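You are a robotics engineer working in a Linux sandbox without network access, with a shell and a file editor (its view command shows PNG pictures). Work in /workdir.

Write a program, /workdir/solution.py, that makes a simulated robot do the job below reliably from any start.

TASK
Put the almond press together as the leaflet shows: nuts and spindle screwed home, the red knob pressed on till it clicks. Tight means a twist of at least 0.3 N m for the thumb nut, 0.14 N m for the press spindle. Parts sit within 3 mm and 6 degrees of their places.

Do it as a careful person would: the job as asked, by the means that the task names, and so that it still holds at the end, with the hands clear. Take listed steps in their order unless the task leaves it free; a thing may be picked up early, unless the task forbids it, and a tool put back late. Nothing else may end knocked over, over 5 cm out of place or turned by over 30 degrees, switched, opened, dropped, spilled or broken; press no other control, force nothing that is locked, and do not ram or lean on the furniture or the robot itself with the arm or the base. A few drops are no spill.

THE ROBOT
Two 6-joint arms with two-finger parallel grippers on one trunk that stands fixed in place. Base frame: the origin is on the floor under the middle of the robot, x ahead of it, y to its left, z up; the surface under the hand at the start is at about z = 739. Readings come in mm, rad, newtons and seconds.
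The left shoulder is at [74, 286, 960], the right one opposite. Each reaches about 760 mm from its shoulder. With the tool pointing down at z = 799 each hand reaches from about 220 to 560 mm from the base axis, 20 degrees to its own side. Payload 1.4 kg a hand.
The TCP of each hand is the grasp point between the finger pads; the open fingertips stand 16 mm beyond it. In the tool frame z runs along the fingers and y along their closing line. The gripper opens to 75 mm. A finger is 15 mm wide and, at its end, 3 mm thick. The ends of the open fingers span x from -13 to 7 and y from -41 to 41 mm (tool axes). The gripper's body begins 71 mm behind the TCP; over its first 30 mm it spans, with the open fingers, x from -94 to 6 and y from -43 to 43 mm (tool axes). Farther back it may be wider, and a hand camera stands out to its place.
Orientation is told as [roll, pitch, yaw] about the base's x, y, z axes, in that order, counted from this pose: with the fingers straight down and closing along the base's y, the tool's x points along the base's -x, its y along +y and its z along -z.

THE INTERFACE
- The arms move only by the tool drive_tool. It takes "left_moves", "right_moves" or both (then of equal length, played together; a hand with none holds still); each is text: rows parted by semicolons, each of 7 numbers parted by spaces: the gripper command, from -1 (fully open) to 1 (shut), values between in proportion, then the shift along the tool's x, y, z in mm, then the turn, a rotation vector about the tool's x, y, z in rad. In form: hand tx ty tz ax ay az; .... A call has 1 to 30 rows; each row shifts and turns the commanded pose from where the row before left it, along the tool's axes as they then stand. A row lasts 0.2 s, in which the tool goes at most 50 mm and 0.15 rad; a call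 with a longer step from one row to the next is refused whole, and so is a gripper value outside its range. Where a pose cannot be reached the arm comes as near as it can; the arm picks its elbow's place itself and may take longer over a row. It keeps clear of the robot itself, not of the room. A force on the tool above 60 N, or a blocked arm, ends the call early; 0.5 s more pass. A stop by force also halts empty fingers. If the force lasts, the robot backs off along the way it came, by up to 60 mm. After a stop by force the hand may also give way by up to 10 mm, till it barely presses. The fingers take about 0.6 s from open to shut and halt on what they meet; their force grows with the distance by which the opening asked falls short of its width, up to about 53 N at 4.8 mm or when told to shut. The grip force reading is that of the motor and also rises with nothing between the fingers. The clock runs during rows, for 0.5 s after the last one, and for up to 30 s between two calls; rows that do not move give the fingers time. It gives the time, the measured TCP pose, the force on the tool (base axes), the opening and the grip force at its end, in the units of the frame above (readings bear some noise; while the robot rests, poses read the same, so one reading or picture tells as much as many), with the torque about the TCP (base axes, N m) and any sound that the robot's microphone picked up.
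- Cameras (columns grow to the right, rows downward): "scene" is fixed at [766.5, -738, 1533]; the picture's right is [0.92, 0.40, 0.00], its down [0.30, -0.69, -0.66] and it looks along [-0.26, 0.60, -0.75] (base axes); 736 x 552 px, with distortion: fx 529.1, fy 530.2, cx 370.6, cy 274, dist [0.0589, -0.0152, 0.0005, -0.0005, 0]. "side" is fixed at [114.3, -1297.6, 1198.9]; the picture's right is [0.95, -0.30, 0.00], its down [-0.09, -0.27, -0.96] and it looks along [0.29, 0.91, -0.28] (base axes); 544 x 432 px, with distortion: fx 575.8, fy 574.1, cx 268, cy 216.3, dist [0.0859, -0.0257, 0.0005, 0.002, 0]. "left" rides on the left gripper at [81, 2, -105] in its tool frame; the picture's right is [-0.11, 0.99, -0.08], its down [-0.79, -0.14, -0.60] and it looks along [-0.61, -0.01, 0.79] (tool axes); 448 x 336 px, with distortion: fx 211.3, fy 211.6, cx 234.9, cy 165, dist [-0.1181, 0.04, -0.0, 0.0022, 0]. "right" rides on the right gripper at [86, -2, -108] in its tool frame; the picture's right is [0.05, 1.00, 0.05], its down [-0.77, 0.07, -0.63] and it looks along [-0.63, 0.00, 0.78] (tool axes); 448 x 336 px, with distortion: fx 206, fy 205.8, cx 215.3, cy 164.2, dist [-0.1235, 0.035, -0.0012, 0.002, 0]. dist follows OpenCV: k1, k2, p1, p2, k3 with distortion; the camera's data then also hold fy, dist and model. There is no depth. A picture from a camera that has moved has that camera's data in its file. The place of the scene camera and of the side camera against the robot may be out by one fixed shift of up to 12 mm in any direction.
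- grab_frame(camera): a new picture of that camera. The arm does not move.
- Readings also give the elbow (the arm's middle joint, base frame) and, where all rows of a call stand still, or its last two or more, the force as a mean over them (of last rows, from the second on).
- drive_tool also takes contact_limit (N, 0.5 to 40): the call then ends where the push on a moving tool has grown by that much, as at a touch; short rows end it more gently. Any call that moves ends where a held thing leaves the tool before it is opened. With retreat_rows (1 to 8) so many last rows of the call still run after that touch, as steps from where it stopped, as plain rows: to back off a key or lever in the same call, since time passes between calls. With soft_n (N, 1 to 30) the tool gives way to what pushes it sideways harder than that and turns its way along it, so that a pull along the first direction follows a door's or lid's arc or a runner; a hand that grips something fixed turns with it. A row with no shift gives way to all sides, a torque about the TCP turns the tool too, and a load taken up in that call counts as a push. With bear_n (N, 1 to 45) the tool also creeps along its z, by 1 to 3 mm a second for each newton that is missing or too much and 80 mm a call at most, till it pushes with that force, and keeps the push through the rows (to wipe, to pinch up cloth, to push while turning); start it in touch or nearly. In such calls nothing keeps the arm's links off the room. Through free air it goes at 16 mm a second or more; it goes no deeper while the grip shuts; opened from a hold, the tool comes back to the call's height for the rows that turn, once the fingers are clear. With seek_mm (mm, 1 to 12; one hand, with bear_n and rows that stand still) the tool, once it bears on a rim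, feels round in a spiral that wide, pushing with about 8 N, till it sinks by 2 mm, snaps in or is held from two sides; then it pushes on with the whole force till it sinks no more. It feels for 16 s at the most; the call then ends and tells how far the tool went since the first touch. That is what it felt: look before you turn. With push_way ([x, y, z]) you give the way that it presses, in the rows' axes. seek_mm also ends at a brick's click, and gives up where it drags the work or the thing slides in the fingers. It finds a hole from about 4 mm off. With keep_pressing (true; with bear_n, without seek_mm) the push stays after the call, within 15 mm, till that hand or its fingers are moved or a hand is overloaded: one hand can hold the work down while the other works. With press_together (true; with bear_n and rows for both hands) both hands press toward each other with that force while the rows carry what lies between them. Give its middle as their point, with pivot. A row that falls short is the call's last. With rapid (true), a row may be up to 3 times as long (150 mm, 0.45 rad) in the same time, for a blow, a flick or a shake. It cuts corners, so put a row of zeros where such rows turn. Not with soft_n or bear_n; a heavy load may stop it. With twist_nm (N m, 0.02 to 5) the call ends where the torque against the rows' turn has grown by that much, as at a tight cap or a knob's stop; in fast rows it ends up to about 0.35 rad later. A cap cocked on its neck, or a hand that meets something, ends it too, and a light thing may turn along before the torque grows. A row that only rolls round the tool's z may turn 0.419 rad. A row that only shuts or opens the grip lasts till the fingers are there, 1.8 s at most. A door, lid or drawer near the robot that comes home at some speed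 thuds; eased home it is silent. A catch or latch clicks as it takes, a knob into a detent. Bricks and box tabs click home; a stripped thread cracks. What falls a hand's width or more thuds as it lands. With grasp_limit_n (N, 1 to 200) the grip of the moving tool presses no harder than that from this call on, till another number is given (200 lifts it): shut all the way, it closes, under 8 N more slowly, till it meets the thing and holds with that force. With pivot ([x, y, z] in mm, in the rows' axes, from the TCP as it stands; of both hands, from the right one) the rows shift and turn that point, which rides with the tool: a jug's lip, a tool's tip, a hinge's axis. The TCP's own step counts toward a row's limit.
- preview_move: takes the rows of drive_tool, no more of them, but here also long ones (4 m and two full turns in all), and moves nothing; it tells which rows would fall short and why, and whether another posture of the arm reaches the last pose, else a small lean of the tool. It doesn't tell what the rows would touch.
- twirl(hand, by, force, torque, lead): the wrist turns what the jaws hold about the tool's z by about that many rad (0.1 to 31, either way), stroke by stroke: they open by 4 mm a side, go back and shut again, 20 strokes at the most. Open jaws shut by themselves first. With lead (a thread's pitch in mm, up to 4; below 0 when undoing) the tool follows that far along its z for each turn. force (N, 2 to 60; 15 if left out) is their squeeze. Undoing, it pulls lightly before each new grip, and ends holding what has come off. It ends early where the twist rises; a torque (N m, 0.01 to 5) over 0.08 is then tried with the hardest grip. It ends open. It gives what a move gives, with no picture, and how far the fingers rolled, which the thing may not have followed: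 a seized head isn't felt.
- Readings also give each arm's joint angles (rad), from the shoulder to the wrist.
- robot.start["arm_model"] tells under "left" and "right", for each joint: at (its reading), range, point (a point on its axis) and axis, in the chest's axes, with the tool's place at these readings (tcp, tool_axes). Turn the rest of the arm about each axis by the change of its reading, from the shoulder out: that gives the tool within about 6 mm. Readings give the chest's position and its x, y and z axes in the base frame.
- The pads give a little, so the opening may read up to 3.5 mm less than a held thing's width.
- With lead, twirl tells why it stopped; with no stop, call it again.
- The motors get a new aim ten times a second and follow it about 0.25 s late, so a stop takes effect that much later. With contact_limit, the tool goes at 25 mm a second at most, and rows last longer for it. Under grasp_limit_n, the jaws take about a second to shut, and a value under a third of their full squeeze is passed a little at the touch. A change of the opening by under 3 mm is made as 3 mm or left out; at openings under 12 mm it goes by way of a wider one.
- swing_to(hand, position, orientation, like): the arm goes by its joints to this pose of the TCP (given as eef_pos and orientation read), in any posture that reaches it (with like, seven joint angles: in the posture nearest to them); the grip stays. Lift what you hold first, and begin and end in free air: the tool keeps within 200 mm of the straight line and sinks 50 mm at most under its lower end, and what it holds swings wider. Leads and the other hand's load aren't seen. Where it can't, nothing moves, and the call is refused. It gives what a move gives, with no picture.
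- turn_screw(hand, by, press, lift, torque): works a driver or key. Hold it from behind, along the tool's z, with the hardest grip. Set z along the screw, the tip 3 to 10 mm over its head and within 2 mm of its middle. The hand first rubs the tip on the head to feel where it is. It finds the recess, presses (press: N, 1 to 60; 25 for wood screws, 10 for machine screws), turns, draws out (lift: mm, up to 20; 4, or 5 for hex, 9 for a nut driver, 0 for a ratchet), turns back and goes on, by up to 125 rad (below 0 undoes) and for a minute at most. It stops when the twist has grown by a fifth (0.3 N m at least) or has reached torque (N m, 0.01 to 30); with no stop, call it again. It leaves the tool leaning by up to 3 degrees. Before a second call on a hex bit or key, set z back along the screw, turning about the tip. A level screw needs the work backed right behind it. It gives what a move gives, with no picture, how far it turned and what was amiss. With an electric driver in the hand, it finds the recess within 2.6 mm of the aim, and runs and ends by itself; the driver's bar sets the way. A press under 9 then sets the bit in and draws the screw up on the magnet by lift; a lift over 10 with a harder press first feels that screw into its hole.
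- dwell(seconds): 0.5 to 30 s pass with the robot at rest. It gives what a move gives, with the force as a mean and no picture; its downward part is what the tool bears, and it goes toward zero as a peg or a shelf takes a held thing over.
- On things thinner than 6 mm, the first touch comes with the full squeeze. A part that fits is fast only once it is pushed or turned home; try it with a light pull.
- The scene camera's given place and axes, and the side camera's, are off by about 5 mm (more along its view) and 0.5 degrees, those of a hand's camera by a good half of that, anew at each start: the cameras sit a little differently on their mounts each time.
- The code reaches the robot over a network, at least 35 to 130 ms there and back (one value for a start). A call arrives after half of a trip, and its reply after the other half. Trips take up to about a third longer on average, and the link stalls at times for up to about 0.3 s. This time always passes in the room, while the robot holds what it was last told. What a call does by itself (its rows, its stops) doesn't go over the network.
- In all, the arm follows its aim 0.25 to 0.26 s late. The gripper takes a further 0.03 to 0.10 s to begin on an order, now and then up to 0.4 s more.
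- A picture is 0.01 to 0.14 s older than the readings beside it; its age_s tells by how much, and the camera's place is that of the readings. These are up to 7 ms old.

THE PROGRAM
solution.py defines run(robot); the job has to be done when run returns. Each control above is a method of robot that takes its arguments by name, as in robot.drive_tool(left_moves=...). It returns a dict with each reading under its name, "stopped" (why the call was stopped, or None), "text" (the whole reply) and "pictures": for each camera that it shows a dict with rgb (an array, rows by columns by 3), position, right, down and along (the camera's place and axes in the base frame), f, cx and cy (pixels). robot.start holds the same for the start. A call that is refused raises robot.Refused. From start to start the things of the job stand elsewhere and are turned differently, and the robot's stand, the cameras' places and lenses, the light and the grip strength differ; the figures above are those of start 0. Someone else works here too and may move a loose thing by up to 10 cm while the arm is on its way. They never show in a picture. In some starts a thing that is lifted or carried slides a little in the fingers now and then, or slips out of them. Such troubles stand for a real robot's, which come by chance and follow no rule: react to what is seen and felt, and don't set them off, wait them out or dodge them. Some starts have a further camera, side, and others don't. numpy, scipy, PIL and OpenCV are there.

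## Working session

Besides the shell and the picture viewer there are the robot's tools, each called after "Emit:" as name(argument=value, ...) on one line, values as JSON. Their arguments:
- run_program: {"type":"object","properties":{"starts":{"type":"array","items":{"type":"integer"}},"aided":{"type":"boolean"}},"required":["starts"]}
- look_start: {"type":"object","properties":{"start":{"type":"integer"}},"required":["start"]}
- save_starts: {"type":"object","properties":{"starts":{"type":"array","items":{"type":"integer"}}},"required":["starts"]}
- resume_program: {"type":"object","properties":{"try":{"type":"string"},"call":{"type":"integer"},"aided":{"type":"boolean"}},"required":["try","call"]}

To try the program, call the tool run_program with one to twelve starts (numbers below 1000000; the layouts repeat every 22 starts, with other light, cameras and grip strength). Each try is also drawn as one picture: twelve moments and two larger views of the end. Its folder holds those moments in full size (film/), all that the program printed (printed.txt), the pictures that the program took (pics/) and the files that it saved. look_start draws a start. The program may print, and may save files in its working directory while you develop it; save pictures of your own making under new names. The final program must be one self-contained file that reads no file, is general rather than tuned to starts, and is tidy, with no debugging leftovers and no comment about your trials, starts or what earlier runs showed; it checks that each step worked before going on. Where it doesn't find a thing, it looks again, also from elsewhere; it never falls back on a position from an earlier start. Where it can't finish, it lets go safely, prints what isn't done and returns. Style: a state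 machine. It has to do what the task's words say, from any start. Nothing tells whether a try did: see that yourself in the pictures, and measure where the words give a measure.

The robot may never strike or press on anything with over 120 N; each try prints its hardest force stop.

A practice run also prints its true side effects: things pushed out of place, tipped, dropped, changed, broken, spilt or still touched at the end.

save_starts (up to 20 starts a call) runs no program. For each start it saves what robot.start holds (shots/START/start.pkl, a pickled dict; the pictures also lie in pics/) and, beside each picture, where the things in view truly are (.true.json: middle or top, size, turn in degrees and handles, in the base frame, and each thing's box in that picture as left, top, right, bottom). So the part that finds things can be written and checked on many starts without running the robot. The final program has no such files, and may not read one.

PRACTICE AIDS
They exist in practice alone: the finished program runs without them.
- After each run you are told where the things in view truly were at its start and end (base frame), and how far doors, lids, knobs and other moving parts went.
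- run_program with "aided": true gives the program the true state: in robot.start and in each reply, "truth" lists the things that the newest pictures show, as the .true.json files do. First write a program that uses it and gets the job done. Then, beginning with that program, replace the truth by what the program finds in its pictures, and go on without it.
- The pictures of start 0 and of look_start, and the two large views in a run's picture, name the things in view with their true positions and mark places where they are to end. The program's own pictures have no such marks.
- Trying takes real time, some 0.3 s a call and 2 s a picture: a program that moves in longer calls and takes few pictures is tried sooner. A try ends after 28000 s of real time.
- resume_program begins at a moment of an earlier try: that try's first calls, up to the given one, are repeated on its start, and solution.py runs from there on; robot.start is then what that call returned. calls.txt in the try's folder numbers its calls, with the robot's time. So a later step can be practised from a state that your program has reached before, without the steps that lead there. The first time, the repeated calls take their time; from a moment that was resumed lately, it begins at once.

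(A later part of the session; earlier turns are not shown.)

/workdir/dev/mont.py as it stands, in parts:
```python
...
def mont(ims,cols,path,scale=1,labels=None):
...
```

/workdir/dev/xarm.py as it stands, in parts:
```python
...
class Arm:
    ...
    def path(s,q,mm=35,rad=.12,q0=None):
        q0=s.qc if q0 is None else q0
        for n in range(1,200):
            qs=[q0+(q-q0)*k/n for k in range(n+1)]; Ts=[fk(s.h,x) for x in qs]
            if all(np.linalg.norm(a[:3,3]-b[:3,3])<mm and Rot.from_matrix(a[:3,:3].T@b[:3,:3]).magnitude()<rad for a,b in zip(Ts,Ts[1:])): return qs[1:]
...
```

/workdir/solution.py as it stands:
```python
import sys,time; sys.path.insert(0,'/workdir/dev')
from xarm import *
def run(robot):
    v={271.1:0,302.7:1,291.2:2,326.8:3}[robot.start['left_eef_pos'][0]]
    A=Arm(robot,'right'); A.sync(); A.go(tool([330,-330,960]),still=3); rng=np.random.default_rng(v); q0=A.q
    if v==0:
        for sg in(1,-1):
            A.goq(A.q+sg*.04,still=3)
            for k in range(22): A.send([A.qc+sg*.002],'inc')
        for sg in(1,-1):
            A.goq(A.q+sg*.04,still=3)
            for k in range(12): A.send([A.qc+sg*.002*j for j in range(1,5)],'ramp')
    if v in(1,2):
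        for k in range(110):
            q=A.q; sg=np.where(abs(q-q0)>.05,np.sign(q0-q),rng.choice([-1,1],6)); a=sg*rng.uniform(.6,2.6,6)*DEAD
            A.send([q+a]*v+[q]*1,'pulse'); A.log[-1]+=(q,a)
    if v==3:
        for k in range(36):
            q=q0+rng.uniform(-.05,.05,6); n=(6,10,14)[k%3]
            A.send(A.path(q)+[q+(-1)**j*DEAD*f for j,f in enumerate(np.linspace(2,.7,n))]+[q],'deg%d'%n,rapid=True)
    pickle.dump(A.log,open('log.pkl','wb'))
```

```bash
cd /workdir && cat dev/geo.py dev/xarm.py dev/shapes_p.py dev/mont.py dev/build.py
```

```text
import numpy as np, cv2, pickle, json, glob
from scipy.spatial.transform import Rotation as Rot
R0=np.diag([-1.,1,-1])
def rv(v): return Rot.from_rotvec(v).as_matrix()
def K(p): return np.array([[p['f'],0,p['cx']],[0,p.get('fy',p['f']),p['cy']],[0,0,1.]])
def camR(p): return np.array([p['right'],p['down'],p['along']],float).T
def ray(p,uv):
    n=cv2.undistortPoints(np.array(uv,float).reshape(-1,1,2),K(p),np.array(p['dist'],float)).reshape(-1,2)
    return np.c_[n,np.ones(len(n))]@camR(p).T
def onz(p,uv,z):
    d=ray(p,uv); o=np.array(p['position']); return o+d*((z-o[2])/d[:,2:])
def proj(p,X):
    X=(np.array(X,float).reshape(-1,3)-p['position'])@camR(p)
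    return cv2.projectPoints(X,np.zeros(3),np.zeros(3),K(p),np.array(p['dist'],float))[0].reshape(-1,2)
def start(i): return pickle.load(open(f'/workdir/shots/{i}/start.pkl','rb'))
def truth(i):
    d={}
    for f in sorted(glob.glob(f'/workdir/shots/{i}/pics/*.true.json')):
        for t in json.load(open(f))['things']: d[(t['name'],tuple(t['centre']))]=t
    return list(d.values())
SH={'left':np.array([60,300,960.]),'right':np.array([60,-300,960.])}
def Rz(a): return rv([0,0,a])
def Ry(a): return rv([0,a,0])
def Rx(a): return rv([a,0,0])
def ori2R(o): return Rot.from_euler('xyz',o).as_matrix()@R0
def R2ori(R): return Rot.from_matrix(R@R0.T).as_euler('xyz')
def pose(R,p):
    T=np.eye(4); T[:3,:3]=R; T[:3,3]=p; return T
def canon(h,j):
    j=np.array(j,float)[[0,1,3,4,5,6]]; j[4]-=np.pi/2
    if h=='left': j[[0,4,5]]*=-1
    return j
def fk(h,q,full=False):
    R=Rz(q[0]); p0=SH[h]; p1=p0+R@[20,0,0]; ay=R[:,1]
    p2=p1+R@Ry(q[1])@[0,0,264]; p3=p2+R@Ry(q[1]+q[2])@[-60,0,245]
    R=R@Ry(q[1]+q[2]+q[3]); p4=p3+R@[0,0,73.95]; a4=R[:,0]
    R=R@Rx(q[4])@Rz(q[5]); T=pose(R,p4+R@[44,0,166.3])
    if full: return T,np.array([p0,p1,p2,p3,p4,p4]),np.array([[0,0,1],ay,ay,ay,a4,R[:,2]])
    return T
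def jac(h,q):
    T,P,A=fk(h,q,True); return np.vstack([np.cross(A,T[:3,3]-P).T,A.T])
def ik(h,T):
    R=T[:3,:3]; W=T[:3,3]-R@[44,0,166.3]-SH[h]; q0=np.arctan2(W[1],W[0])
    M=Rz(-q0)@R; z=M[:,2]; q4=-np.arcsin(z[1]); ph=np.arctan2(z[0],z[2])%(2*np.pi)
    N=(Ry(ph)@Rx(q4)).T@M; q5=np.arctan2(N[1,0],N[0,0])
    r=np.hypot(W[0],W[1])-20-73.95*np.sin(ph); z=W[2]-73.95*np.cos(ph); a,b=264,np.hypot(60,245)
    c=(r*r+z*z-a*a-b*b)/(2*a*b)
    if abs(c)>1: return None
    e=np.arccos(c); q1=np.arctan2(r,z)-np.arctan2(b*np.sin(e),a+b*c); q2=e+np.arctan2(60,245)
    return np.array([q0,q1,q2,ph-q1-q2,q4,q5])
from geo import *
import time
LO=np.array([-2.5,-1.5,0.33,-1.5,-1.5,-2.03]); HI=np.array([2.5,2.0,3.0,1.5,1.5,2.03])
DEAD=np.array([7,22,17,22,20,18])*1e-3
def tool(p,az=0,tilt=0,roll=0): return pose(Rz(az)@Ry(-tilt)@R0@Rz(roll),p)
def okq(q): return q is not None and (q>LO).all() and (q<HI).all()
class Arm:
    def __init__(s,robot,h):
        s.r=robot; s.h=h; s.g=-1; s.last=robot.start; s.log=[]
    def sync(s):
        T=fk(s.h,s.q); T[2,3]+=10; s.T=T; s.qc=ik(s.h,T)
        s.last=s.r.swing_to(hand=s.h,position=T[:3,3].tolist(),orientation=R2ori(T[:3,:3]).tolist())
    @property
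    def q(s): return canon(s.h,s.last[s.h+'_joint angles'])
    @property
    def P(s): return pose(ori2R(s.last[s.h+'_orientation']),s.last[s.h+'_eef_pos'])
    def send(s,qs,tag='',**kw):
        for i in range(0,len(qs),30):
            rows=[]
            for q in qs[i:i+30]:
                N=fk(s.h,q); D=np.linalg.inv(s.T)@N; s.T=N; s.qc=np.array(q)
                rows.append('%.4f '%s.g+' '.join('%.5f'%v for v in [*D[:3,3],*Rot.from_matrix(D[:3,:3]).as_rotvec()]))
            s.last=s.r.drive_tool(**{s.h+'_moves':';'.join(rows)},**kw)
            s.log.append((tag,s.qc.copy(),{k:v for k,v in s.last.items() if k!='pictures'}))
            if s.last['stopped']: print('STOP',tag,s.last['stopped'])
        return s.last
    def path(s,q,mm=35,rad=.12,q0=None):
        q0=s.qc if q0 is None else q0
        for n in range(1,200):
            qs=[q0+(q-q0)*k/n for k in range(n+1)]; Ts=[fk(s.h,x) for x in qs]
            if all(np.linalg.norm(a[:3,3]-b[:3,3])<mm and Rot.from_matrix(a[:3,:3].T@b[:3,:3]).magnitude()<rad for a,b in zip(Ts,Ts[1:])): return qs[1:]
    def goq(s,q,still=1,**kw):
        q=q+DEAD*np.clip((q-s.q)/.004,-1,1); return s.send(s.path(q,**kw)+[q]*still)
    def go(s,T,**kw):
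        q=ik(s.h,T)
        if not okq(q): print('unreachable',T[:3,3].round(),q); return None
        return s.goq(q,**kw)
    def grip(s,g,**kw): s.g=g; return s.send([s.qc]*2,**kw)
    def az(s,p): return np.arctan2(p[1]-SH[s.h][1],p[0]-SH[s.h][0])
    def show(s,tag=''):
        r=s.last;h=s.h; print(tag,r[h+'_eef_pos'],r[h+'_orientation'],'F',r[h+'_ft_force'],r[h+'_wrist_torque'],'open',r[h+'_opening'],r[h+'_finger_force'],'dq',((s.q-s.qc)*1000).round().astype(int),r['stopped'])
shots=[]
def snap(robot,cam,tag,last):
    r=robot.grab_frame(camera=cam); shots.append(dict(tag=tag,cam=cam,pic=r['pictures'][cam],truth=r.get('truth'),read={k:v for k,v in last.items() if k!='pictures'})); return r
def save(): pickle.dump(shots,open('shots.pkl','wb'))
D=dict(bw=96,by0=-96,by1=96,plate=14,step=-24,top=70,rodx=74,rody=36,rodr=4,rodz=198.5,ringy=-59,ringo=30.5,ringi=26.5,ringz=17.5,p1x=14,p1y=-17,p2x=38,p2y=75,pinr=3.8,pinz=79,
 cupr=26,cupb=23,cupz=36.5,cupl=25,
 str=28,stb=23,stz0=14,stz1=25,str2=13,
 panr=49,panb=45,panz=23,spw=8,spz0=1,spz1=12,spy=-88,
 sir=38,siz=3,sipr=5,sipz=20, bar=38,bab=35.5,baz=58, rar=34,raz=10,rasr=11.5,rasz=65, capr=16,capz=13,
 yl=94,yw=15.5,yz=14,ybr=12,ybb=7,ybz=20,yhr=4.7,yhx=74, tur=9.5,tub=4.7,tuz=100,
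 s0r=5,s0z=28,s1r=6.3,s1z=56,s2r=13.5,s2z=71,s3r=5,s3z=79.5, knr=28,knz=15, nur=14,nuz=16,nuz0=6,nur2=9,nub=4.3,
 hl=91,hw=24,hz=29,hhx=62,hhr=7.5,
 f0y=2.5,f0z=16,fx=7,fi0=.3,fi1=.6,fi2=1,f1y=6.4,f1z=-13,f2y=23,f2z=-56,f3y=23,f3z=-47,fbx=-4,fb2x=-43,fb2z=-42)
def shapes(D):
    globals().update({'_'+k:v for k,v in D.items()})
    S={
    "base":[box(WOOD,(-_bw,_bw),(_by0,_by1),(0,_plate)),box(WOOD,(-_bw,_bw),(_step,_by1),(_plate,_top)),Round(BRASS,_ringo,_plate+.5,_ringz,_ringi,(0,_ringy))]
        +[Round(STEEL,_rodr,_top,_rodz,at=(s*_rodx,_rody)) for s in(-1,1)]+[Round(BRASS,_pinr,_top,_pinz,at=(s*x,y)) for s in(-1,1) for x,y in((_p1x,_p1y),(_p2x,_p2y))],
    "cup":[Round(CREAM,_cupr,8,_cupz,_cupb,rims="high"),Round(CREAM,_cupl,0,8,rims="low")],
    "strainer":[Round(GREEN,_str,_stz0,_stz1,_stb),Round(STEEL,_str2,0,8,rims=""),Round(STEEL,_stb,_stz0,_stz0+1,rims="")],
    "pan":[Round(GREEN,_panr,0,_panz,_panb),Round(GREEN,_panb+1,0,3,rims=""),box(GREEN,(-_spw,_spw),(_spy,-46),(_spz0,_spz1))],
    "sieve":[Round(STEEL,_sir,0,_siz),Round(STEEL,_sipr,_siz,_sipz)],
    "basket":[Round(MESH,_bar,0,_baz,_bab)],
    "ram":[Round(WOOD,_rar,0,_raz),Round(WOOD,_rasr,_raz,_rasz)],
    "cap":[Round(BLACK,_capr,0,_capz)],
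    "yoke":[box(GREEN,(-_yl,_yl),(-_yw,_yw),(0,_yz)),Round(BRASS,_ybr,_yz,_ybz),hole(_ybb,_ybz),hole(_yhr,_yz,(-_yhx,0)),hole(_yhr,_yz,(_yhx,0))],
    "tube":[Round(STEEL,_tur,0,_tuz),hole(_tub,_tuz)],
    "spindle":[Round(STEEL,_s0r,0,_s0z,rims="low"),Round(STEEL,_s1r,_s0z,_s1z,rims=""),Round(STEEL,_s2r,_s1z,_s2z),Round(STEEL,_s3r,_s2z,_s3z,rims="high")],
    "knob":[Round(RED,_knr,0,_knz)],
    "nut":[Round(BRASS,_nur,_nuz0,_nuz),Round(BRASS,_nur2,0,_nuz0,rims="low"),hole(_nub,_nuz)],
    "holder":[box(WOOD,(-_hl,_hl),(-_hw,_hw),(0,_hz)),hole(_hhr,_hz,(_hhx,0))],
    }
    for n,s,y2,z2 in(("fa",-1,_f2y,_f2z),("fb",1,_f3y,_f3z)):
        xk=_fbx+(_fb2x-_fbx)*(_f1z-_f0z)/(_fb2z-_f0z)
        S[n]=[Hull(FINGER,[(_fx,s*_fi0,_f0z),(_fx,s*_f0y,_f0z),(_fx,s*_f1y,_f1z),(_fx,0,_f1z),(_fbx,s*_fi0,_f0z),(_fbx,s*_f0y,_f0z),(xk,s*_fi1,_f1z),(xk,s*4,_f1z)],[(0,1),(1,2),(0,4),(4,6)]),
          Hull(FINGER,[(_fx,s*_f1y,_f1z),(_fx,s*y2,z2),(xk,s*_fi1,_f1z),(_fb2x,s*_fi2,_fb2z),(_fx,0,_f1z),(xk,s*4,_f1z),(_fx,s*25,-70),(_fx,0,-70),(-60,0,-70),(-60,s*20,-70)],[(0,1),(2,3)])]
    S["palm"]=[box(FINGER,(-94,7),(-48,48),(-110,-61),False)]
    return S
import cv2,numpy as np
def mont(ims,cols,path,scale=1,labels=None):
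    ims=[cv2.resize(np.ascontiguousarray(i),None,fx=scale,fy=scale,interpolation=cv2.INTER_CUBIC if scale>1 else cv2.INTER_AREA) for i in ims]
    H=max(i.shape[0] for i in ims);W=max(i.shape[1] for i in ims); rows=-(-len(ims)//cols)
    o=np.zeros((rows*H,cols*W,3),np.uint8)
    for k,i in enumerate(ims):
        if labels: cv2.putText(i,str(labels[k]),(3,14),0,.45,(255,255,0),1)
        o[k//cols*H:k//cols*H+i.shape[0],k%cols*W:k%cols*W+i.shape[1]]=i
    cv2.imwrite(path,o[...,::-1])
import glob,sys
def source(upto='99'):
    return '\n\n'.join(open(f).read().rstrip('\n')+'\n' for f in sorted(glob.glob('/workdir/src/*.py')) if f.split('/')[-1][:2]<=upto)
if __name__=='__main__':
    s=source()
    for f in sys.argv[1:]: s+='\n\n'+open(f).read()
    open('/workdir/solution.py','w').write(s); compile(s,'solution.py','exec'); print(len(s.splitlines()),'lines')
```

View /workdir/start0/pics/000_scene.png

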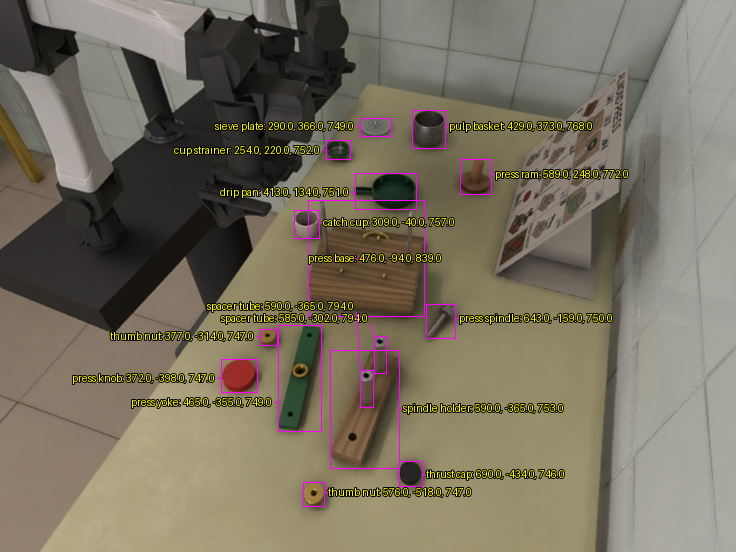

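```bash
cd /workdir && cat dev/fit0.py dev/fit1.py dev/fit2.py dev/fit3.py; python3 -c "
import pickle
D=pickle.load(open('dev/dims.pkl','rb'));print({k:round(float(v),2) for k,v in D.items()})"; cat shots/0/pics/000_scene.true.json | head -60
```

```text
import sys,time,pickle,glob; sys.path.insert(0,'/workdir/dev')
import geo; from mont import mont
for f in sorted(glob.glob('/workdir/src/[012]0*.py')): exec(compile(open(f).read(),f,'exec'))
exec(open('/workdir/dev/shapes_p.py').read())
np.set_printoptions(precision=2,suppress=True,linewidth=200)
KIND={'press base':'base','catch cup':'cup','cup strainer':'strainer','drip pan':'pan','sieve plate':'sieve','pulp basket':'basket','press ram':'ram','thrust cap':'cap','press yoke':'yoke','spacer tube':'tube','press spindle':'spindle','press knob':'knob','thumb nut':'nut','spindle holder':'holder'}
def tpose(t,k,z0):
    kind=KIND[t['name']]; R=rz(np.radians(t['yaw'])); p=np.array([*t['centre'][:2],z0])
    if kind=='tube': p[2]+=5*k
    if kind=='pan': p+=R@[0,19.7*k,0]
    if kind=='spindle':
        R=R@ry(np.radians(81.7)); p=np.array(t['centre'])-R[:,2]*39.7*k
    return pose(R,p)
def tworld(th):
    b=[t for t in th if t['name']=='press base'][0]; k=(b['size'][0]+b['size'][1]+b['size'][2])/584
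    z0=np.mean([t['centre'][2]-t['size'][2]/2 for t in th if t['name'] in KIND and KIND[t['name']] not in('tube','spindle')]+[b['foot_top_z'][0]]*4)
    return [(KIND[t['name']],tpose(t,k,z0)) for t in th if t['name'] in KIND],k,z0
def draw(rgb,outs,z=2):
    im=cv2.resize(rgb,None,fx=z,fy=z,interpolation=cv2.INTER_CUBIC)
    for o in outs:
        if not len(o): continue
        off,cl=o.match(2)
        for u,f,c in zip(o.pixels,off,cl): cv2.circle(im,tuple(np.rint(((u+.5)*z-.5)*16).astype(int)),12,(0,255,255) if abs(f)<1 and c>.3 else (255,0,255),-1,cv2.LINE_AA,4)
    return im
def fitcam(pic,C,bodies,spread,rng,extra=(),coarse=True):
    mk=lambda:[Outline(pic,C,b,[c for c in bodies if c is not b]+list(extra(C) if extra else [])) for b in bodies]
    C0=C
    if coarse:
        outs=[o for o in mk() if len(o)>3]
        if not outs: return C,[],np.eye(6)*1e3,0
        d,m=best_draw(outs,[-o.motion(C[:3,3]) for o in outs],spread,rng,3000); C=nudge(C,d)
    for it,reach in enumerate((4,3,2,2,1.5,1.5)):
        if it in(0,3): outs=mk()
        H=np.linalg.inv(spread*4); g=H@gap(C,C0); n=ok=0
        for o,b in zip(outs,bodies):
            if not len(o): continue
            o.place(C,b); off,cl=o.match(reach); J=-np.einsum('ni,nid->nd',o.normals,o.motion(C[:3,3]))
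            w=cl*np.where(o.border,1,.3)/(1+(off/(.4*reach))**2); H=H+J.T@(J*w[:,None]); g=g+J.T@(w*off); n+=o.border.sum(); ok+=((abs(off)<1)&(cl>.3)&o.border).sum()
        C=nudge(C,np.linalg.solve(H,g))
    for o,b in zip(outs,bodies): o.place(C,b)
    return C,outs,np.linalg.inv(H),ok/max(n,1)
import os
if os.path.exists('/workdir/dev/dims.pkl'): D.update(pickle.load(open('/workdir/dev/dims.pkl','rb')))
def dshapes(keys):
    out={k:shapes({**D,k:D[k]+1e-4}) for k in keys}; S=shapes(D); eye=np.array([100,170,200.]); dep={}
    for k in keys:
        for n in S:
            if n=='palm': continue
            a=Body(S[n],np.eye(4)).edges(eye,3.137)[0]; b=Body(out[k][n],np.eye(4)).edges(eye,3.137)[0]
            if a.shape!=b.shape or abs(a-b).max()>1e-9: dep.setdefault(n,[]).append(k)
    return S,out,dep
def dimjac(o,b,n,eye,keys,dS,dep):
    J=np.zeros((len(o),len(keys))); P=b.edges(eye,o.step)[0]; g=np.einsum('ni,nij->nj',o.normals,o.flow)
    for k in dep.get(n,[]):
        Q=Body(dS[k][n],b.T,b.scale).edges(eye,o.step)[0]
        if Q.shape==P.shape: J[:,keys.index(k)]=((Q-P)[o.keep]*g).sum(1)/1e-4
    return J
def tooltold(r,h): return pose(geo.ori2R(r[h+'_orientation']),r[h+'_eef_pos'])
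def fingers(S,T,op): return [Body(S['fa'],T@shift(y=-op/2)),Body(S['fb'],T@shift(y=op/2)),Body(S['palm'],T)]
exec(open('/workdir/dev/fit0.py').read())
rng=np.random.default_rng(0); S=shapes(D); OUT=[]
for run in sys.argv[2:]:
    SS=pickle.load(open(f'runs/{run}/shots.pkl','rb')); i=int(run.split('start')[1])%22
    th=geo.truth(i)
    if i==11: th.append(dict(name='spindle holder',centre=[698,-280,763],size=[178,47,28],yaw=-101)); SS=SS[:41]
    if i==18: th.append(dict(name='spindle holder',centre=[631,-444,747],size=[178,47,28],yaw=-96))
    W,k,z0=tworld(th); B=[Body(S[n],T,k) for n,T in W]; M={}
    # spindle direction from the scene picture
    pic=Picture('scene',[s for s in SS if s['cam']=='scene'][0]['pic'] if i!=11 else geo.start(11)['pictures']['scene'])
    C=fitcam(pic,pic.told,[b for b,w in zip(B,W) if w[0]!='spindle'],np.diag([8,8,8,.007,.007,.007])**2,rng)[0]
    j=[w[0] for w in W].index('spindle'); t=[t for t in th if t['name']=='press spindle'][0]; sc=[]
    for y in range(0,360,3):
        o=Outline(pic,C,Body(S['spindle'],tpose({**t,'yaw':y},k,z0),k),[],2); sc.append(o.score(o.pixels[o.border][None],1.,np.flatnonzero(o.border)).mean())
    y=3*np.argmax(sc); print('spindle',t['yaw'],y); W[j]=('spindle',tpose({**t,'yaw':y},k,z0)); B[j].T=W[j][1]
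    for h in('left','right'):
        E=[]
        for s in [s for s in SS if s['cam']==h][:9]:
            p=Picture(h,s['pic']); M0=inv(tooltold(s['read'],h))@p.told; F=fingers(S,np.eye(4),75)
            E.append(gap(np.eye(4),inv(M0)@fitcam(p,M0,F[:2],np.diag([2,2,2,.002,.002,.002])**2,rng,lambda C:F[2:])[0]))
        M[h]=(np.median([gap(np.eye(4),inv(tooltold(s['read'],h))@Picture(h,s['pic']).told) for s in SS if s['cam']==h],0),np.median(E,0)); print(h,M[h][1]*[1,1,1,57,57,57],np.std(E,0)*[1,1,1,57,57,57])
    V=[]
    for n,s in enumerate(SS):
        h=s['cam']; p=Picture(h,s['pic'])
        if h in M:
            Mt=nudge(np.eye(4),M[h][0]); Mh=Mt@nudge(np.eye(4),M[h][1]); T=p.told@inv(Mt); q=geo.ik(h,T); C0=T@Mh
            if q is None: continue
            _,P,A=geo.fk(h,q,True); J=np.vstack([np.cross(A,C0[:3,3]-P).T,A.T])
            past=[v['dq'] for v in V if v['cam']==h and v['qual']>.55]; sp=J@np.diag([.025,.03,.03,.03,.03,.03])**2@J.T+np.diag([1,1,1,.003,.003,.003])**2
            ex=lambda C:fingers(S,C@inv(Mh),75); c=[]
            if past: c.append(fitcam(p,geo.fk(h,q+np.median(past,0))@Mh,B,sp/4,rng,ex))
            if not c or c[0][3]<.6: c.append(fitcam(p,C0,B,sp,rng,ex))
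            C,outs,cov,qual=max(c,key=lambda x:x[3]); dq=np.linalg.solve(J,gap(C0,C))
            V.append(dict(n=n,cam=h,tag=s['tag'],C=C,cov=cov,qual=qual,q=q,dq=dq,M=Mh,qc=s.get('qc'),N=sum(map(len,outs))))
        else:
            C,outs,cov,qual=fitcam(p,p.told,B,np.diag([8,8,8,.007,.007,.007])**2,rng); V.append(dict(n=n,cam=h,tag=s['tag'],C=C,cov=cov,qual=qual))
    print(run,np.array([v['qual'] for v in V])); OUT.append(dict(run=run,W=W,k=k,z0=z0,V=V))
pickle.dump(OUT,open(sys.argv[1],'wb'))
exec(open('/workdir/dev/fit0.py').read())
R=sum([pickle.load(open(f,'rb')) for f in sys.argv[2:]],[])
keys=[k for k in D if k[0]!='f' and k not in('str2',)]; D0=dict(D); nk=len(keys)
for r in R:
    SS=pickle.load(open(f"runs/{r['run']}/shots.pkl",'rb')); r.setdefault('W0',list(r['W'])); r.setdefault('k0',r['k'])
    for v in r['V']: v['p']=Picture(v['cam'],SS[v['n']]['pic'])
for it,reach in enumerate(eval(sys.argv[1])):
    S,dS,dep=dshapes(keys); HH=np.eye(nk)*1.; gg=np.array([D0[k]-D[k] for k in keys],float); res={}
    for r in R:
        no=3*len(r['W'])+1; n=no+nk; HR=np.zeros((n,n)); gR=np.zeros(n); B=[Body(S[a],T,r['k']) for a,T in r['W']]
        for j,((a,T),(_,T0)) in enumerate(zip(r['W'],r['W0'])):
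            w=10/np.array([.35,.35,.005] if a not in('spindle','pan') else [2,2,.05])**2; sl=slice(3*j,3*j+3); HR[sl,sl]+=np.diag(w); gR[sl]+=w*gap(T,T0)[[0,1,5]]
        HR[no-1,no-1]=100/.001**2; gR[no-1]=HR[no-1,no-1]*(r['k0']-r['k'])
        for v in r['V']:
            v['s']=None
            if v['qual']<.5: continue
            C=v['C']; H=np.zeros((6+n,6+n)); g=np.zeros(6+n); H[:6,:6]=np.diag(1/np.array([5,5,5,.02,.02,.02])**2); ex=fingers(S,C@inv(v['M']),75) if 'M' in v else []; N=ok=0
            for j,((a,T),b) in enumerate(zip(r['W'],B)):
                if not v['p'].within(v['p'].project(apply(inv(C),T[:3,3][None])),-150)[0]: continue
                o=Outline(v['p'],C,b,[c for c in B if c is not b]+ex)
                if len(o)<5: continue
                off,cl=o.match(reach); good=((abs(off)<1.3)&(cl>.3)&o.border).sum(); 
                if good<.3*o.border.sum(): continue
                N+=o.border.sum(); ok+=good; res.setdefault(a,[]).extend(off[o.border&(cl>.3)])
                w=cl*np.where(o.border,1,.3)/(1+(off/(.4*reach))**2); J=np.zeros((len(o),6+n))
                J[:,:6]=-np.einsum('ni,nid->nd',o.normals,o.motion(C[:3,3])); Jo=np.einsum('ni,nid->nd',o.normals,o.motion(T[:3,3])); J[:,6+3*j:9+3*j]=Jo[:,[0,1,5]]
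                J[:,5+no]=(Jo[:,:3]*(o.world-T[:3,3])).sum(1)/r['k']; J[:,6+no:]=dimjac(o,b,a,C[:3,3],keys,dS,dep); H+=J.T@(J*w[:,None]); g+=J.T@(w*off)
            A=np.linalg.inv(H[:6,:6]); HR+=H[6:,6:]-H[6:,:6]@A@H[:6,6:]; gR+=g[6:]-H[6:,:6]@A@g[:6]; v['s']=(A,H[:6,6:].copy(),g[:6]); v['cov']=A; v['q2']=ok/max(N,1)
        A=np.linalg.inv(HR[:no,:no]); HH+=HR[no:,no:]-HR[no:,:no]@A@HR[:no,no:]; gg+=gR[no:]-HR[no:,:no]@A@gR[:no]; r['s']=(A,HR[:no,no:],gR[:no])
    d=np.linalg.solve(HH,gg)
    for k,x in zip(keys,d): D[k]+=x
    for r in R:
        A,H,g=r['s']; e=A@(g-H@d); r['k']+=e[-1]
        r['W']=[(a,nudge(T,np.array([e[3*j],e[3*j+1],0,0,0,e[3*j+2]]))) for j,(a,T) in enumerate(r['W'])]
        for v in r['V']:
            if v['s']: A,H,g=v['s']; v['C']=nudge(v['C'],A@(g-H@np.r_[e,d]))
    print(it,abs(d).max(),flush=True)
print({a:round(float(np.median(np.abs(x))),2) for a,x in res.items()})
print(' '.join(f'{k}={D[k]:.2f}' for k in keys)); print([(round(r['k0'],4),round(r['k'],4)) for r in R])
pickle.dump(D,open('dev/dims.pkl','wb'))
for r in R:
    for v in r['V']: v.pop('p')
pickle.dump(R,open('dev/cal.pkl','wb'))
exec(open('/workdir/dev/fit0.py').read())
from scipy.optimize import least_squares
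np.set_printoptions(precision=1)
R=pickle.load(open('dev/cal.pkl','rb'))
def grav(h,q):
    T,P,A=geo.fk(h,q,True); m=[(P[2],1.2,2),(P[3],1.,3),(P[4]+T[:3,2]*50,1.,5)]
    return np.array([sum(np.cross(p-P[j],[0,0,-9.8e-3*w])@A[j] for p,w,k in m if j<k) for j in range(6)])
def model(h,q,x):
    T=geo.fk(h,q+x[6:12]+x[12:18]*grav(h,q)+x[24:30]*(q-[0,.3,1.5,1,0,0])); S=pose(p=geo.SH[h]); return nudge(S,x[:6])@inv(S)@T@nudge(np.eye(4),x[18:24])
e=1e-6
sets={'full':[10]*3+[.03]*2+[e]+[.04]*6+[e,.01,.01,.03,.03,e]+[1.5]*3+[.005]*3+[e]*6,
 'notilt':[10]*3+[e]*3+[.04]*6+[e,.01,.01,.03,.03,e]+[1.5]*3+[.005]*3+[e]*6,
 'gain':[10]*3+[.03]*2+[e]+[.04]*6+[e,.01,.01,.03,.03,e]+[1.5]*3+[.005]*3+[.02]*6}
for name in sys.argv[1:]:
  sg=np.array(sets[name]); print(name)
  for r in R:
    for h in('left','right'):
        V=[v for v in r['V'] if v['cam']==h and v['s'] and v['q2']>.75 and v['N']>120]
        if len(V)<15: continue
        L=[np.linalg.cholesky(np.linalg.inv(v['cov']+np.diag([.7,.7,.7,.003,.003,.003])**2)).T for v in V]
        f=lambda z:np.concatenate([l@gap(model(h,v['q'],z*sg)@v['M'],v['C']) for v,l in zip(V,L)]+[z])
        o=least_squares(f,np.zeros(30),loss='soft_l1'); x=o.x*sg
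        E=np.array([gap(model(h,v['q'],x),v['C']@inv(v['M']))*[1,1,1,1e3,1e3,1e3] for v in V])
        print(r['run'][-2:],h[0],len(V),round(o.cost),'res',1.48*np.median(abs(E),0),'mnt',x[:5]*[1,1,1,1e3,1e3],'off',(x[6:12]*1e3).round().astype(int),'flex',x[13:17]*1e3,'cam',x[18:24]*[1,1,1,1e3,1e3,1e3],*([(x[24:]*1e3).round()] if name=='gain' else []))
{'bw': 94.9, 'by0': -94.56, 'by1': 94.88, 'plate': 19.19, 'step': -26.3, 'top': 70.15, 'rodx': 75.11, 'rody': 33.32, 'rodr': 3.47, 'rodz': 196.83, 'ringy': -60.39, 'ringo': 29.79, 'ringi': 22.39, 'ringz': 20.25, 'p1x': 13.29, 'p1y': -18.92, 'p2x': 38.25, 'p2y': 72.18, 'pinr': 3.84, 'pinz': 77.27, 'cupr': 23.36, 'cupb': 22.17, 'cupz': 35.23, 'cupl': 22.86, 'str': 27.13, 'stb': 26.06, 'stz0': 13.77, 'stz1': 23.93, 'str2': 13.0, 'panr': 48.01, 'panb': 48.19, 'panz': 20.48, 'spw': 7.95, 'spz0': 0.3, 'spz1': 10.87, 'spy': -87.63, 'sir': 38.17, 'siz': 3.22, 'sipr': 4.29, 'sipz': 19.52, 'bar': 34.96, 'bab': 34.75, 'baz': 56.84, 'rar': 34.11, 'raz': 9.5, 'rasr': 11.32, 'rasz': 62.29, 'capr': 15.54, 'capz': 10.42, 'yl': 93.85, 'yw': 15.26, 'yz': 12.46, 'ybr': 12.62, 'ybb': 4.96, 'ybz': 18.83, 'yhr': 4.74, 'yhx': 73.81, 'tur': 9.44, 'tub': 3.83, 'tuz': 98.91, 's0r': 2.57, 's0z': 28.0, 's1r': 3.18, 's1z': 55.39, 's2r': 12.95, 's2z': 68.86, 's3r': 1.5, 's3z': 79.25, 'knr': 26.89, 'knz': 13.67, 'nur': 14.08, 'nuz': 14.5, 'nuz0': 5.95, 'nur2': 8.48, 'nub': 2.33, 'hl': 90.97, 'hw': 24.12, 'hz': 27.31, 'hhx': 62.7, 'hhr': 5.39, 'f0y': 1.03, 'f0z': 14.69, 'fx': 8.87, 'fi0': 0.0, 'fi1': 0.0, 'fi2': 0.0, 'f1y': 6.37, 'f1z': -14.56, 'f2y': 23.46, 'f2z': -56.0, 'f3y': 19.95, 'f3z': -47.0, 'fbx': -6.52, 'fb2x': -44.68, 'fb2z': -42.0}
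{"time_s": 0.0, "things": [{"name": "press base", "centre": [476.0, -94.0, 839.0], "size": [193.0, 193.0, 201.0], "yaw": -166.0, "tilt": 0, "foot_top_z": [739.0, 940.0], "box": [308, 200, 424, 316]}, {"name": "catch cup", "centre": [309.0, -40.0, 757.0], "size": [52.0, 51.0, 37.0], "yaw": 131.0, "tilt": 0, "foot_top_z": [739.0, 776.0], "box": [294, 210, 319, 238]}, {"name": "cup strainer", "centre": [254.0, 220.0, 752.0], "size": [56.0, 56.0, 25.0], "yaw": -147.0, "tilt": 0, "foot_top_z": [739.0, 764.0], "box": [326, 140, 350, 159]}, {"name": "drip pan", "centre": [413.0, 134.0, 751.0], "size": [98.0, 138.0, 23.0], "yaw": -70.0, "tilt": 0, "foot_top_z": [739.0, 762.0], "box": [355, 173, 416, 209]}, {"name": "sieve plate", "centre": [290.0, 366.0, 749.0], "size": [77.0, 77.0, 20.0], "yaw": 52.0, "tilt": 0, "foot_top_z": [739.0, 759.0], "box": [360, 118, 391, 136]}, {"name": "pulp basket", "centre": [429.0, 373.0, 768.0], "size": [77.0, 76.0, 58.0], "yaw": -8.0, "tilt": 0, "foot_top_z": [739.0, 797.0], "box": [412, 110, 445, 148]}, {"name": "press ram", "centre": [589.0, 248.0, 772.0], "size": [68.0, 68.0, 65.0], "yaw": -91.0, "tilt": 0, "foot_top_z": [739.0, 804.0], "box": [460, 159, 491, 194]}, {"name": "thrust cap", "centre": [690.0, -434.0, 746.0], "size": [32.0, 32.0, 13.0], "yaw": -46.0, "tilt": 0, "foot_top_z": [739.0, 752.0], "box": [399, 461, 422, 486]}, {"name": "press yoke", "centre": [465.0, -355.0, 749.0], "size": [189.0, 31.0, 20.0], "yaw": -73.0, "tilt": 0, "foot_top_z": [739.0, 759.0], "box": [278, 325, 321, 431]}, {"name": "spacer tube", "centre": [585.0, -302.0, 794.0], "size": [19.0, 19.0, 101.0], "yaw": -168.0, "tilt": 0, "foot_top_z": [744.0, 845.0], "box": [374, 336, 386, 373]}, {"name": "spacer tube", "centre": [590.0, -365.0, 794.0], "size": [19.0,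 19.0, 101.0], "yaw": -8.0, "tilt": 0, "foot_top_z": [744.0, 845.0], "box": [360, 370, 373, 407]}, {"name": "press spindle", "centre": [643.0, -159.0, 750.0], "size": [27.0, 27.0, 80.0], "yaw": -49.0, "tilt": 82, "foot_top_z": [728.0, 771.0], "box": [426, 304, 455, 338]}, {"name": "press knob", "centre": [372.0, -398.0, 747.0], "size": [56.0, 56.0, 15.0], "yaw": 142.0, "tilt": 0, "foot_top_z": [739.0, 754.0], "box": [221, 359, 257, 392]}, {"name": "thumb nut", "centre": [377.0, -314.0, 747.0], "size": [29.0, 27.0, 16.0], "yaw": 87.0, "tilt": 0, "foot_top_z": [739.0, 755.0], "box": [260, 329, 277, 345]}, {"name": "thumb nut", "centre": [576.0, -518.0, 747.0], "size": [29.0, 27.0, 16.0], "yaw": 36.0, "tilt": 0, "foot_top_z": [739.0, 755.0], "box": [303, 482, 324, 506]}, {"name": "spindle holder", "centre": [590.0, -365.0, 753.0], "size": [183.0, 48.0, 29.0], "yaw": -85.0, "tilt": 0, "foot_top_z": [739.0, 768.0], "box": [330, 350, 399, 468]}]}
```

```bash
cd /workdir && ls runs/002_start18/pics runs/003_start0/pics | head -40; python3 -c "
import pickle
for r in ['004_start11','005_start9']:
    S=pickle.load(open(f'runs/{r}/shots.pkl','rb'));print(r,[(i,s['tag'],s['cam'][0]) for i,s in enumerate(S)])
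"; cat runs/004_start11/printed.txt | cut -c1-250 | tail -40; cat runs/004_start11/calls.txt | head -5 | cut -c1-300
```

```text
runs/002_start18/pics:
000_left.json
000_left.png
000_right.json
000_right.png
000_scene.json
000_scene.png
000_side.json
000_side.png
023_left.json
023_left.png
025_left.json
025_left.png
027_left.json
027_left.png
029_left.json
029_left.png
031_scene.json
031_scene.png

runs/003_start0/pics:
000_left.json
000_left.png
000_right.json
000_right.png
000_scene.json
000_scene.png
000_side.json
000_side.png
004_start11 [(0, 'base', 'r'), (1, 'base', 'r'), (2, 'base', 'r'), (3, 'base', 'r'), (4, 'base', 'r'), (5, 'base', 'r'), (6, 'base', 'r'), (7, 'base', 'r'), (8, 'base', 'r'), (9, 'base', 'r'), (10, 'base', 'r'), (11, 'catch cup', 'r'), (12, 'catch cup', 'r'), (13, 'catch cup', 'r'), (14, 'press spindle', 'r'), (15, 'press spindle', 'r'), (16, 'press spindle', 'r'), (17, 'sieve plate', 'r'), (18, 'sieve plate', 'r'), (19, 'sieve plate', 'r'), (20, 'thrust cap', 'r'), (21, 'thrust cap', 'r'), (22, 'thrust cap', 'r'), (23, 'press yoke', 'r'), (24, 'press yoke', 'r'), (25, 'press yoke', 'r'), (26, 'cup strainer', 'r'), (27, 'cup strainer', 'r'), (28, 'spacer tube', 'r'), (29, 'spacer tube', 'r'), (30, 'press ram', 'r'), (31, 'press ram', 'r'), (32, 'drip pan', 'l'), (33, 'drip pan', 'l'), (34, 'drip pan', 'l'), (35, 'pulp basket', 'l'), (36, 'pulp basket', 'l'), (37, 'pulp basket', 'l'), (38, 'press knob', 'l'), (39, 'press knob', 'l'), (40, 'press knob', 'l'), (41, 'hand', 'r'), (42, 'hand', 's'), (43, 'hand', 'l'), (44, 'hand', 'r'), (45, 'hand', 's'), (46, 'hand', 'l'), (47, 'hand', 'r'), (48, 'hand', 's'), (49, 'hand', 'l'), (50, 'hand', 'r'), (51, 'hand', 's'), (52, 'hand', 'l'), (53, 'push', 's')]
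005_start9 [(0, 'survey', 'l'), (1, 'survey', 'r'), (2, 'survey', 's'), (3, 'survey', 's'), (4, 'survey', 'l'), (5, 'survey', 'r'), (6, 'survey', 'l'), (7, 'survey', 'r'), (8, 'survey', 's'), (9, 'survey', 'l'), (10, 'survey', 'r'), (11, 'survey', 'l'), (12, 'survey', 'r'), (13, 'survey', 'l'), (14, 'survey', 'r'), (15, 'survey', 's'), (16, 'rand', 'l'), (17, 'rand', 'l'), (18, 'rand', 'l'), (19, 'rand', 'l'), (20, 'rep', 'l'), (21, 'rep', 'l'), (22, 'rand', 'l'), (23, 'rand', 'l'), (24, 'rand', 'l'), (25, 'rand', 'l'), (26, 'rep', 'l'), (27, 'rep', 'l'), (28, 'rand', 'l'), (29, 'rand', 'l'), (30, 'rand', 'l'), (31, 'rand', 'l'), (32, 'rep', 'l'), (33, 'rep', 'l'), (34, 'sieve plate', 'l'), (35, 'sieve plate', 'l'), (36, 'press ram', 'l'), (37, 'press ram', 'l'), (38, 'thrust cap', 'l'), (39, 'thrust cap', 'l'), (40, 'rand', 'r'), (41, 'rand', 'r'), (42, 'rand', 'r'), (43, 'rand', 'r'), (44, 'rep', 'r'), (45, 'rep', 'r'), (46, 'rand', 'r'), (47, 'rand', 'r'), (48, 'rand', 'r'), (49, 'rand', 'r'), (50, 'rep', 'r'), (51, 'rep', 'r'), (52, 'rand', 'r'), (53, 'rand', 'r'), (54, 'rand', 'r'), (55, 'rand', 'r'), (56, 'rep', 'r'), (57, 'rep', 'r'), (58, 'thrust cap', 'r'), (59, 'thrust cap', 'r'), (60, 'press yoke', 'r'), (61, 'press yoke', 'r'), (62, 'spacer tube', 'r'), (63, 'spacer tube', 'r'), (64, 'press spindle', 'r'), (65, 'press spindle', 'r'), (66, 'thumb nut', 'r'), (67, 'thumb nut', 'r')]
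unreachable [ 386. -118. 1000.] [ 5.09179667e-01  6.22030040e-01  9.25440718e-01  1.59412190e+00
 -0.00000000e+00 -5.58168603e-18]
unreachable [ 486. -118. 1000.] None
dict_keys(['stopped', 'text', 'taken', 'truth', 'pictures'])
unreachable [ 330.   20. 1010.] [-0.72822149  0.66131533  0.81894568  1.66133165 -0.         -0.72822149]
unreachable [ 300.   60. 1010.] [-0.70162522  0.40545071  1.21545158  1.52069037 -0.         -0.70162522]
unreachable [ 300.   60. 1010.] [-0.86909911  0.40555228  1.21530729  1.52073308 -0.          0.70090089]
unreachable [ 300.   60. 1010.] [-0.70162522  0.40545071  1.21545158  1.52069037 -0.         -0.70162522]
unreachable [ 300.   60. 1010.] [-0.86909911  0.40555228  1.21530729  1.52073308 -0.          0.70090089]
push [515.3, -225.2, 788.8] [0.003, -0.203, 0.1] F [-10.1, -1.9, 0.9] [0.11, -0.06, 0.08] open 0.0 42.0 dq [ -1 -26  24 -28 -22 -13] None
push [516.8, -211.8, 790.4] [-0.001, -0.204, 0.084] F [-9.6, -4.0, 1.1] [0.23, -0.13, 0.02] open 0.0 42.0 dq [-14 -28  21 -24 -17 -10] None
push [517.9, -201.4, 792.6] [-0.026, -0.206, 0.075] F [-10.4, -6.1, 2.5] [0.39, -0.06, 0.04] open 0.0 42.7 dq [-27 -35  25 -19   9 -13] None
push [520.0, -183.1, 794.3] [-0.016, -0.211, 0.064] F [-9.8, -6.6, 2.5] [0.26, -0.07, -0.02] open 0.0 42.1 dq [-34 -38  26 -23  41 -11] None
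push [521.7, -161.2, 794.7] [-0.011, -0.213, 0.07] F [-10.7, -8.8, 1.2] [0.44, -0.1, -0.06] open 0.0 42.3 dq [-33 -34  18 -20  33 -15] None
push [521.6, -141.8, 794.9] [-0.009, -0.208, 0.072] F [-9.7, -6.1, 1.5] [0.17, -0.03, 0.0] open 0.0 42.0 dq [-34 -32  12 -13  31 -16] None
push [521.1, -119.3, 795.3] [-0.007, -0.211, 0.075] F [-10.6, -7.3, 1.3] [0.2, -0.05, -0.01] open 0.0 42.4 dq [-30 -38  22 -18  28 -15] None
push [521.5, -100.3, 795.9] [-0.008, -0.211, 0.072] F [-11.5, -9.4, 2.0] [0.31, 0.0, -0.01] open 0.0 42.2 dq [-31 -40  23 -18  23 -15] None
push [523.6, -80.2, 797.0] [-0.01, -0.21, 0.07] F [-10.7, -9.8, 1.5] [0.31, -0.06, 0.01] open 0.0 42.5 dq [-31 -31   0  -3  34 -12] None
push [523.0, -61.5, 796.9] [-0.01, -0.208, 0.071] F [-12.3, -10.3, 1.1] [0.29, -0.07, -0.01] open 0.0 42.7 dq [-33 -35  10  -4  34 -14] None
push [523.9, -42.2, 794.1] [-0.01, -0.206, 0.07] F [-10.5, -9.8, 0.2] [0.25, -0.06, 0.04] open 0.0 42.7 dq [-34 -29   9  -8  33 -14] None
unreachable [516.  -8. 789.] None
push [523.9, -42.2, 794.1] [-0.01, -0.206, 0.07] F [-10.5, -9.8, 0.2] [0.25, -0.06, 0.04] open 0.0 42.7 dq [-34 -29   9  -8  33 -14] None
1 0.8 s swing_to
2 1.7 s swing_to
3 4.7 s drive_tool
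4 7.7 s drive_tool
5 7.8 s grab_frame
```

```bash
cd /workdir && python3 -c "
import sys; sys.path.insert(0,'dev')
import cv2,pickle
from mont import mont
ims=[cv2.imread(f'runs/002_start18/pics/0{n}_left.png')[...,::-1] for n in (23,25,27,29)]
mont(ims,2,'v/a.png',2)
S=pickle.load(open('runs/004_start11/shots.pkl','rb'))
I=[1,4,8,11,14,17,20,23,26,28,30,32,33,35,38,39]
mont([S[i]['pic']['rgb'] for i in I],4,'v/b.png',1,[S[i]['tag'] for i in I])
"
```

```text
(no output)
```

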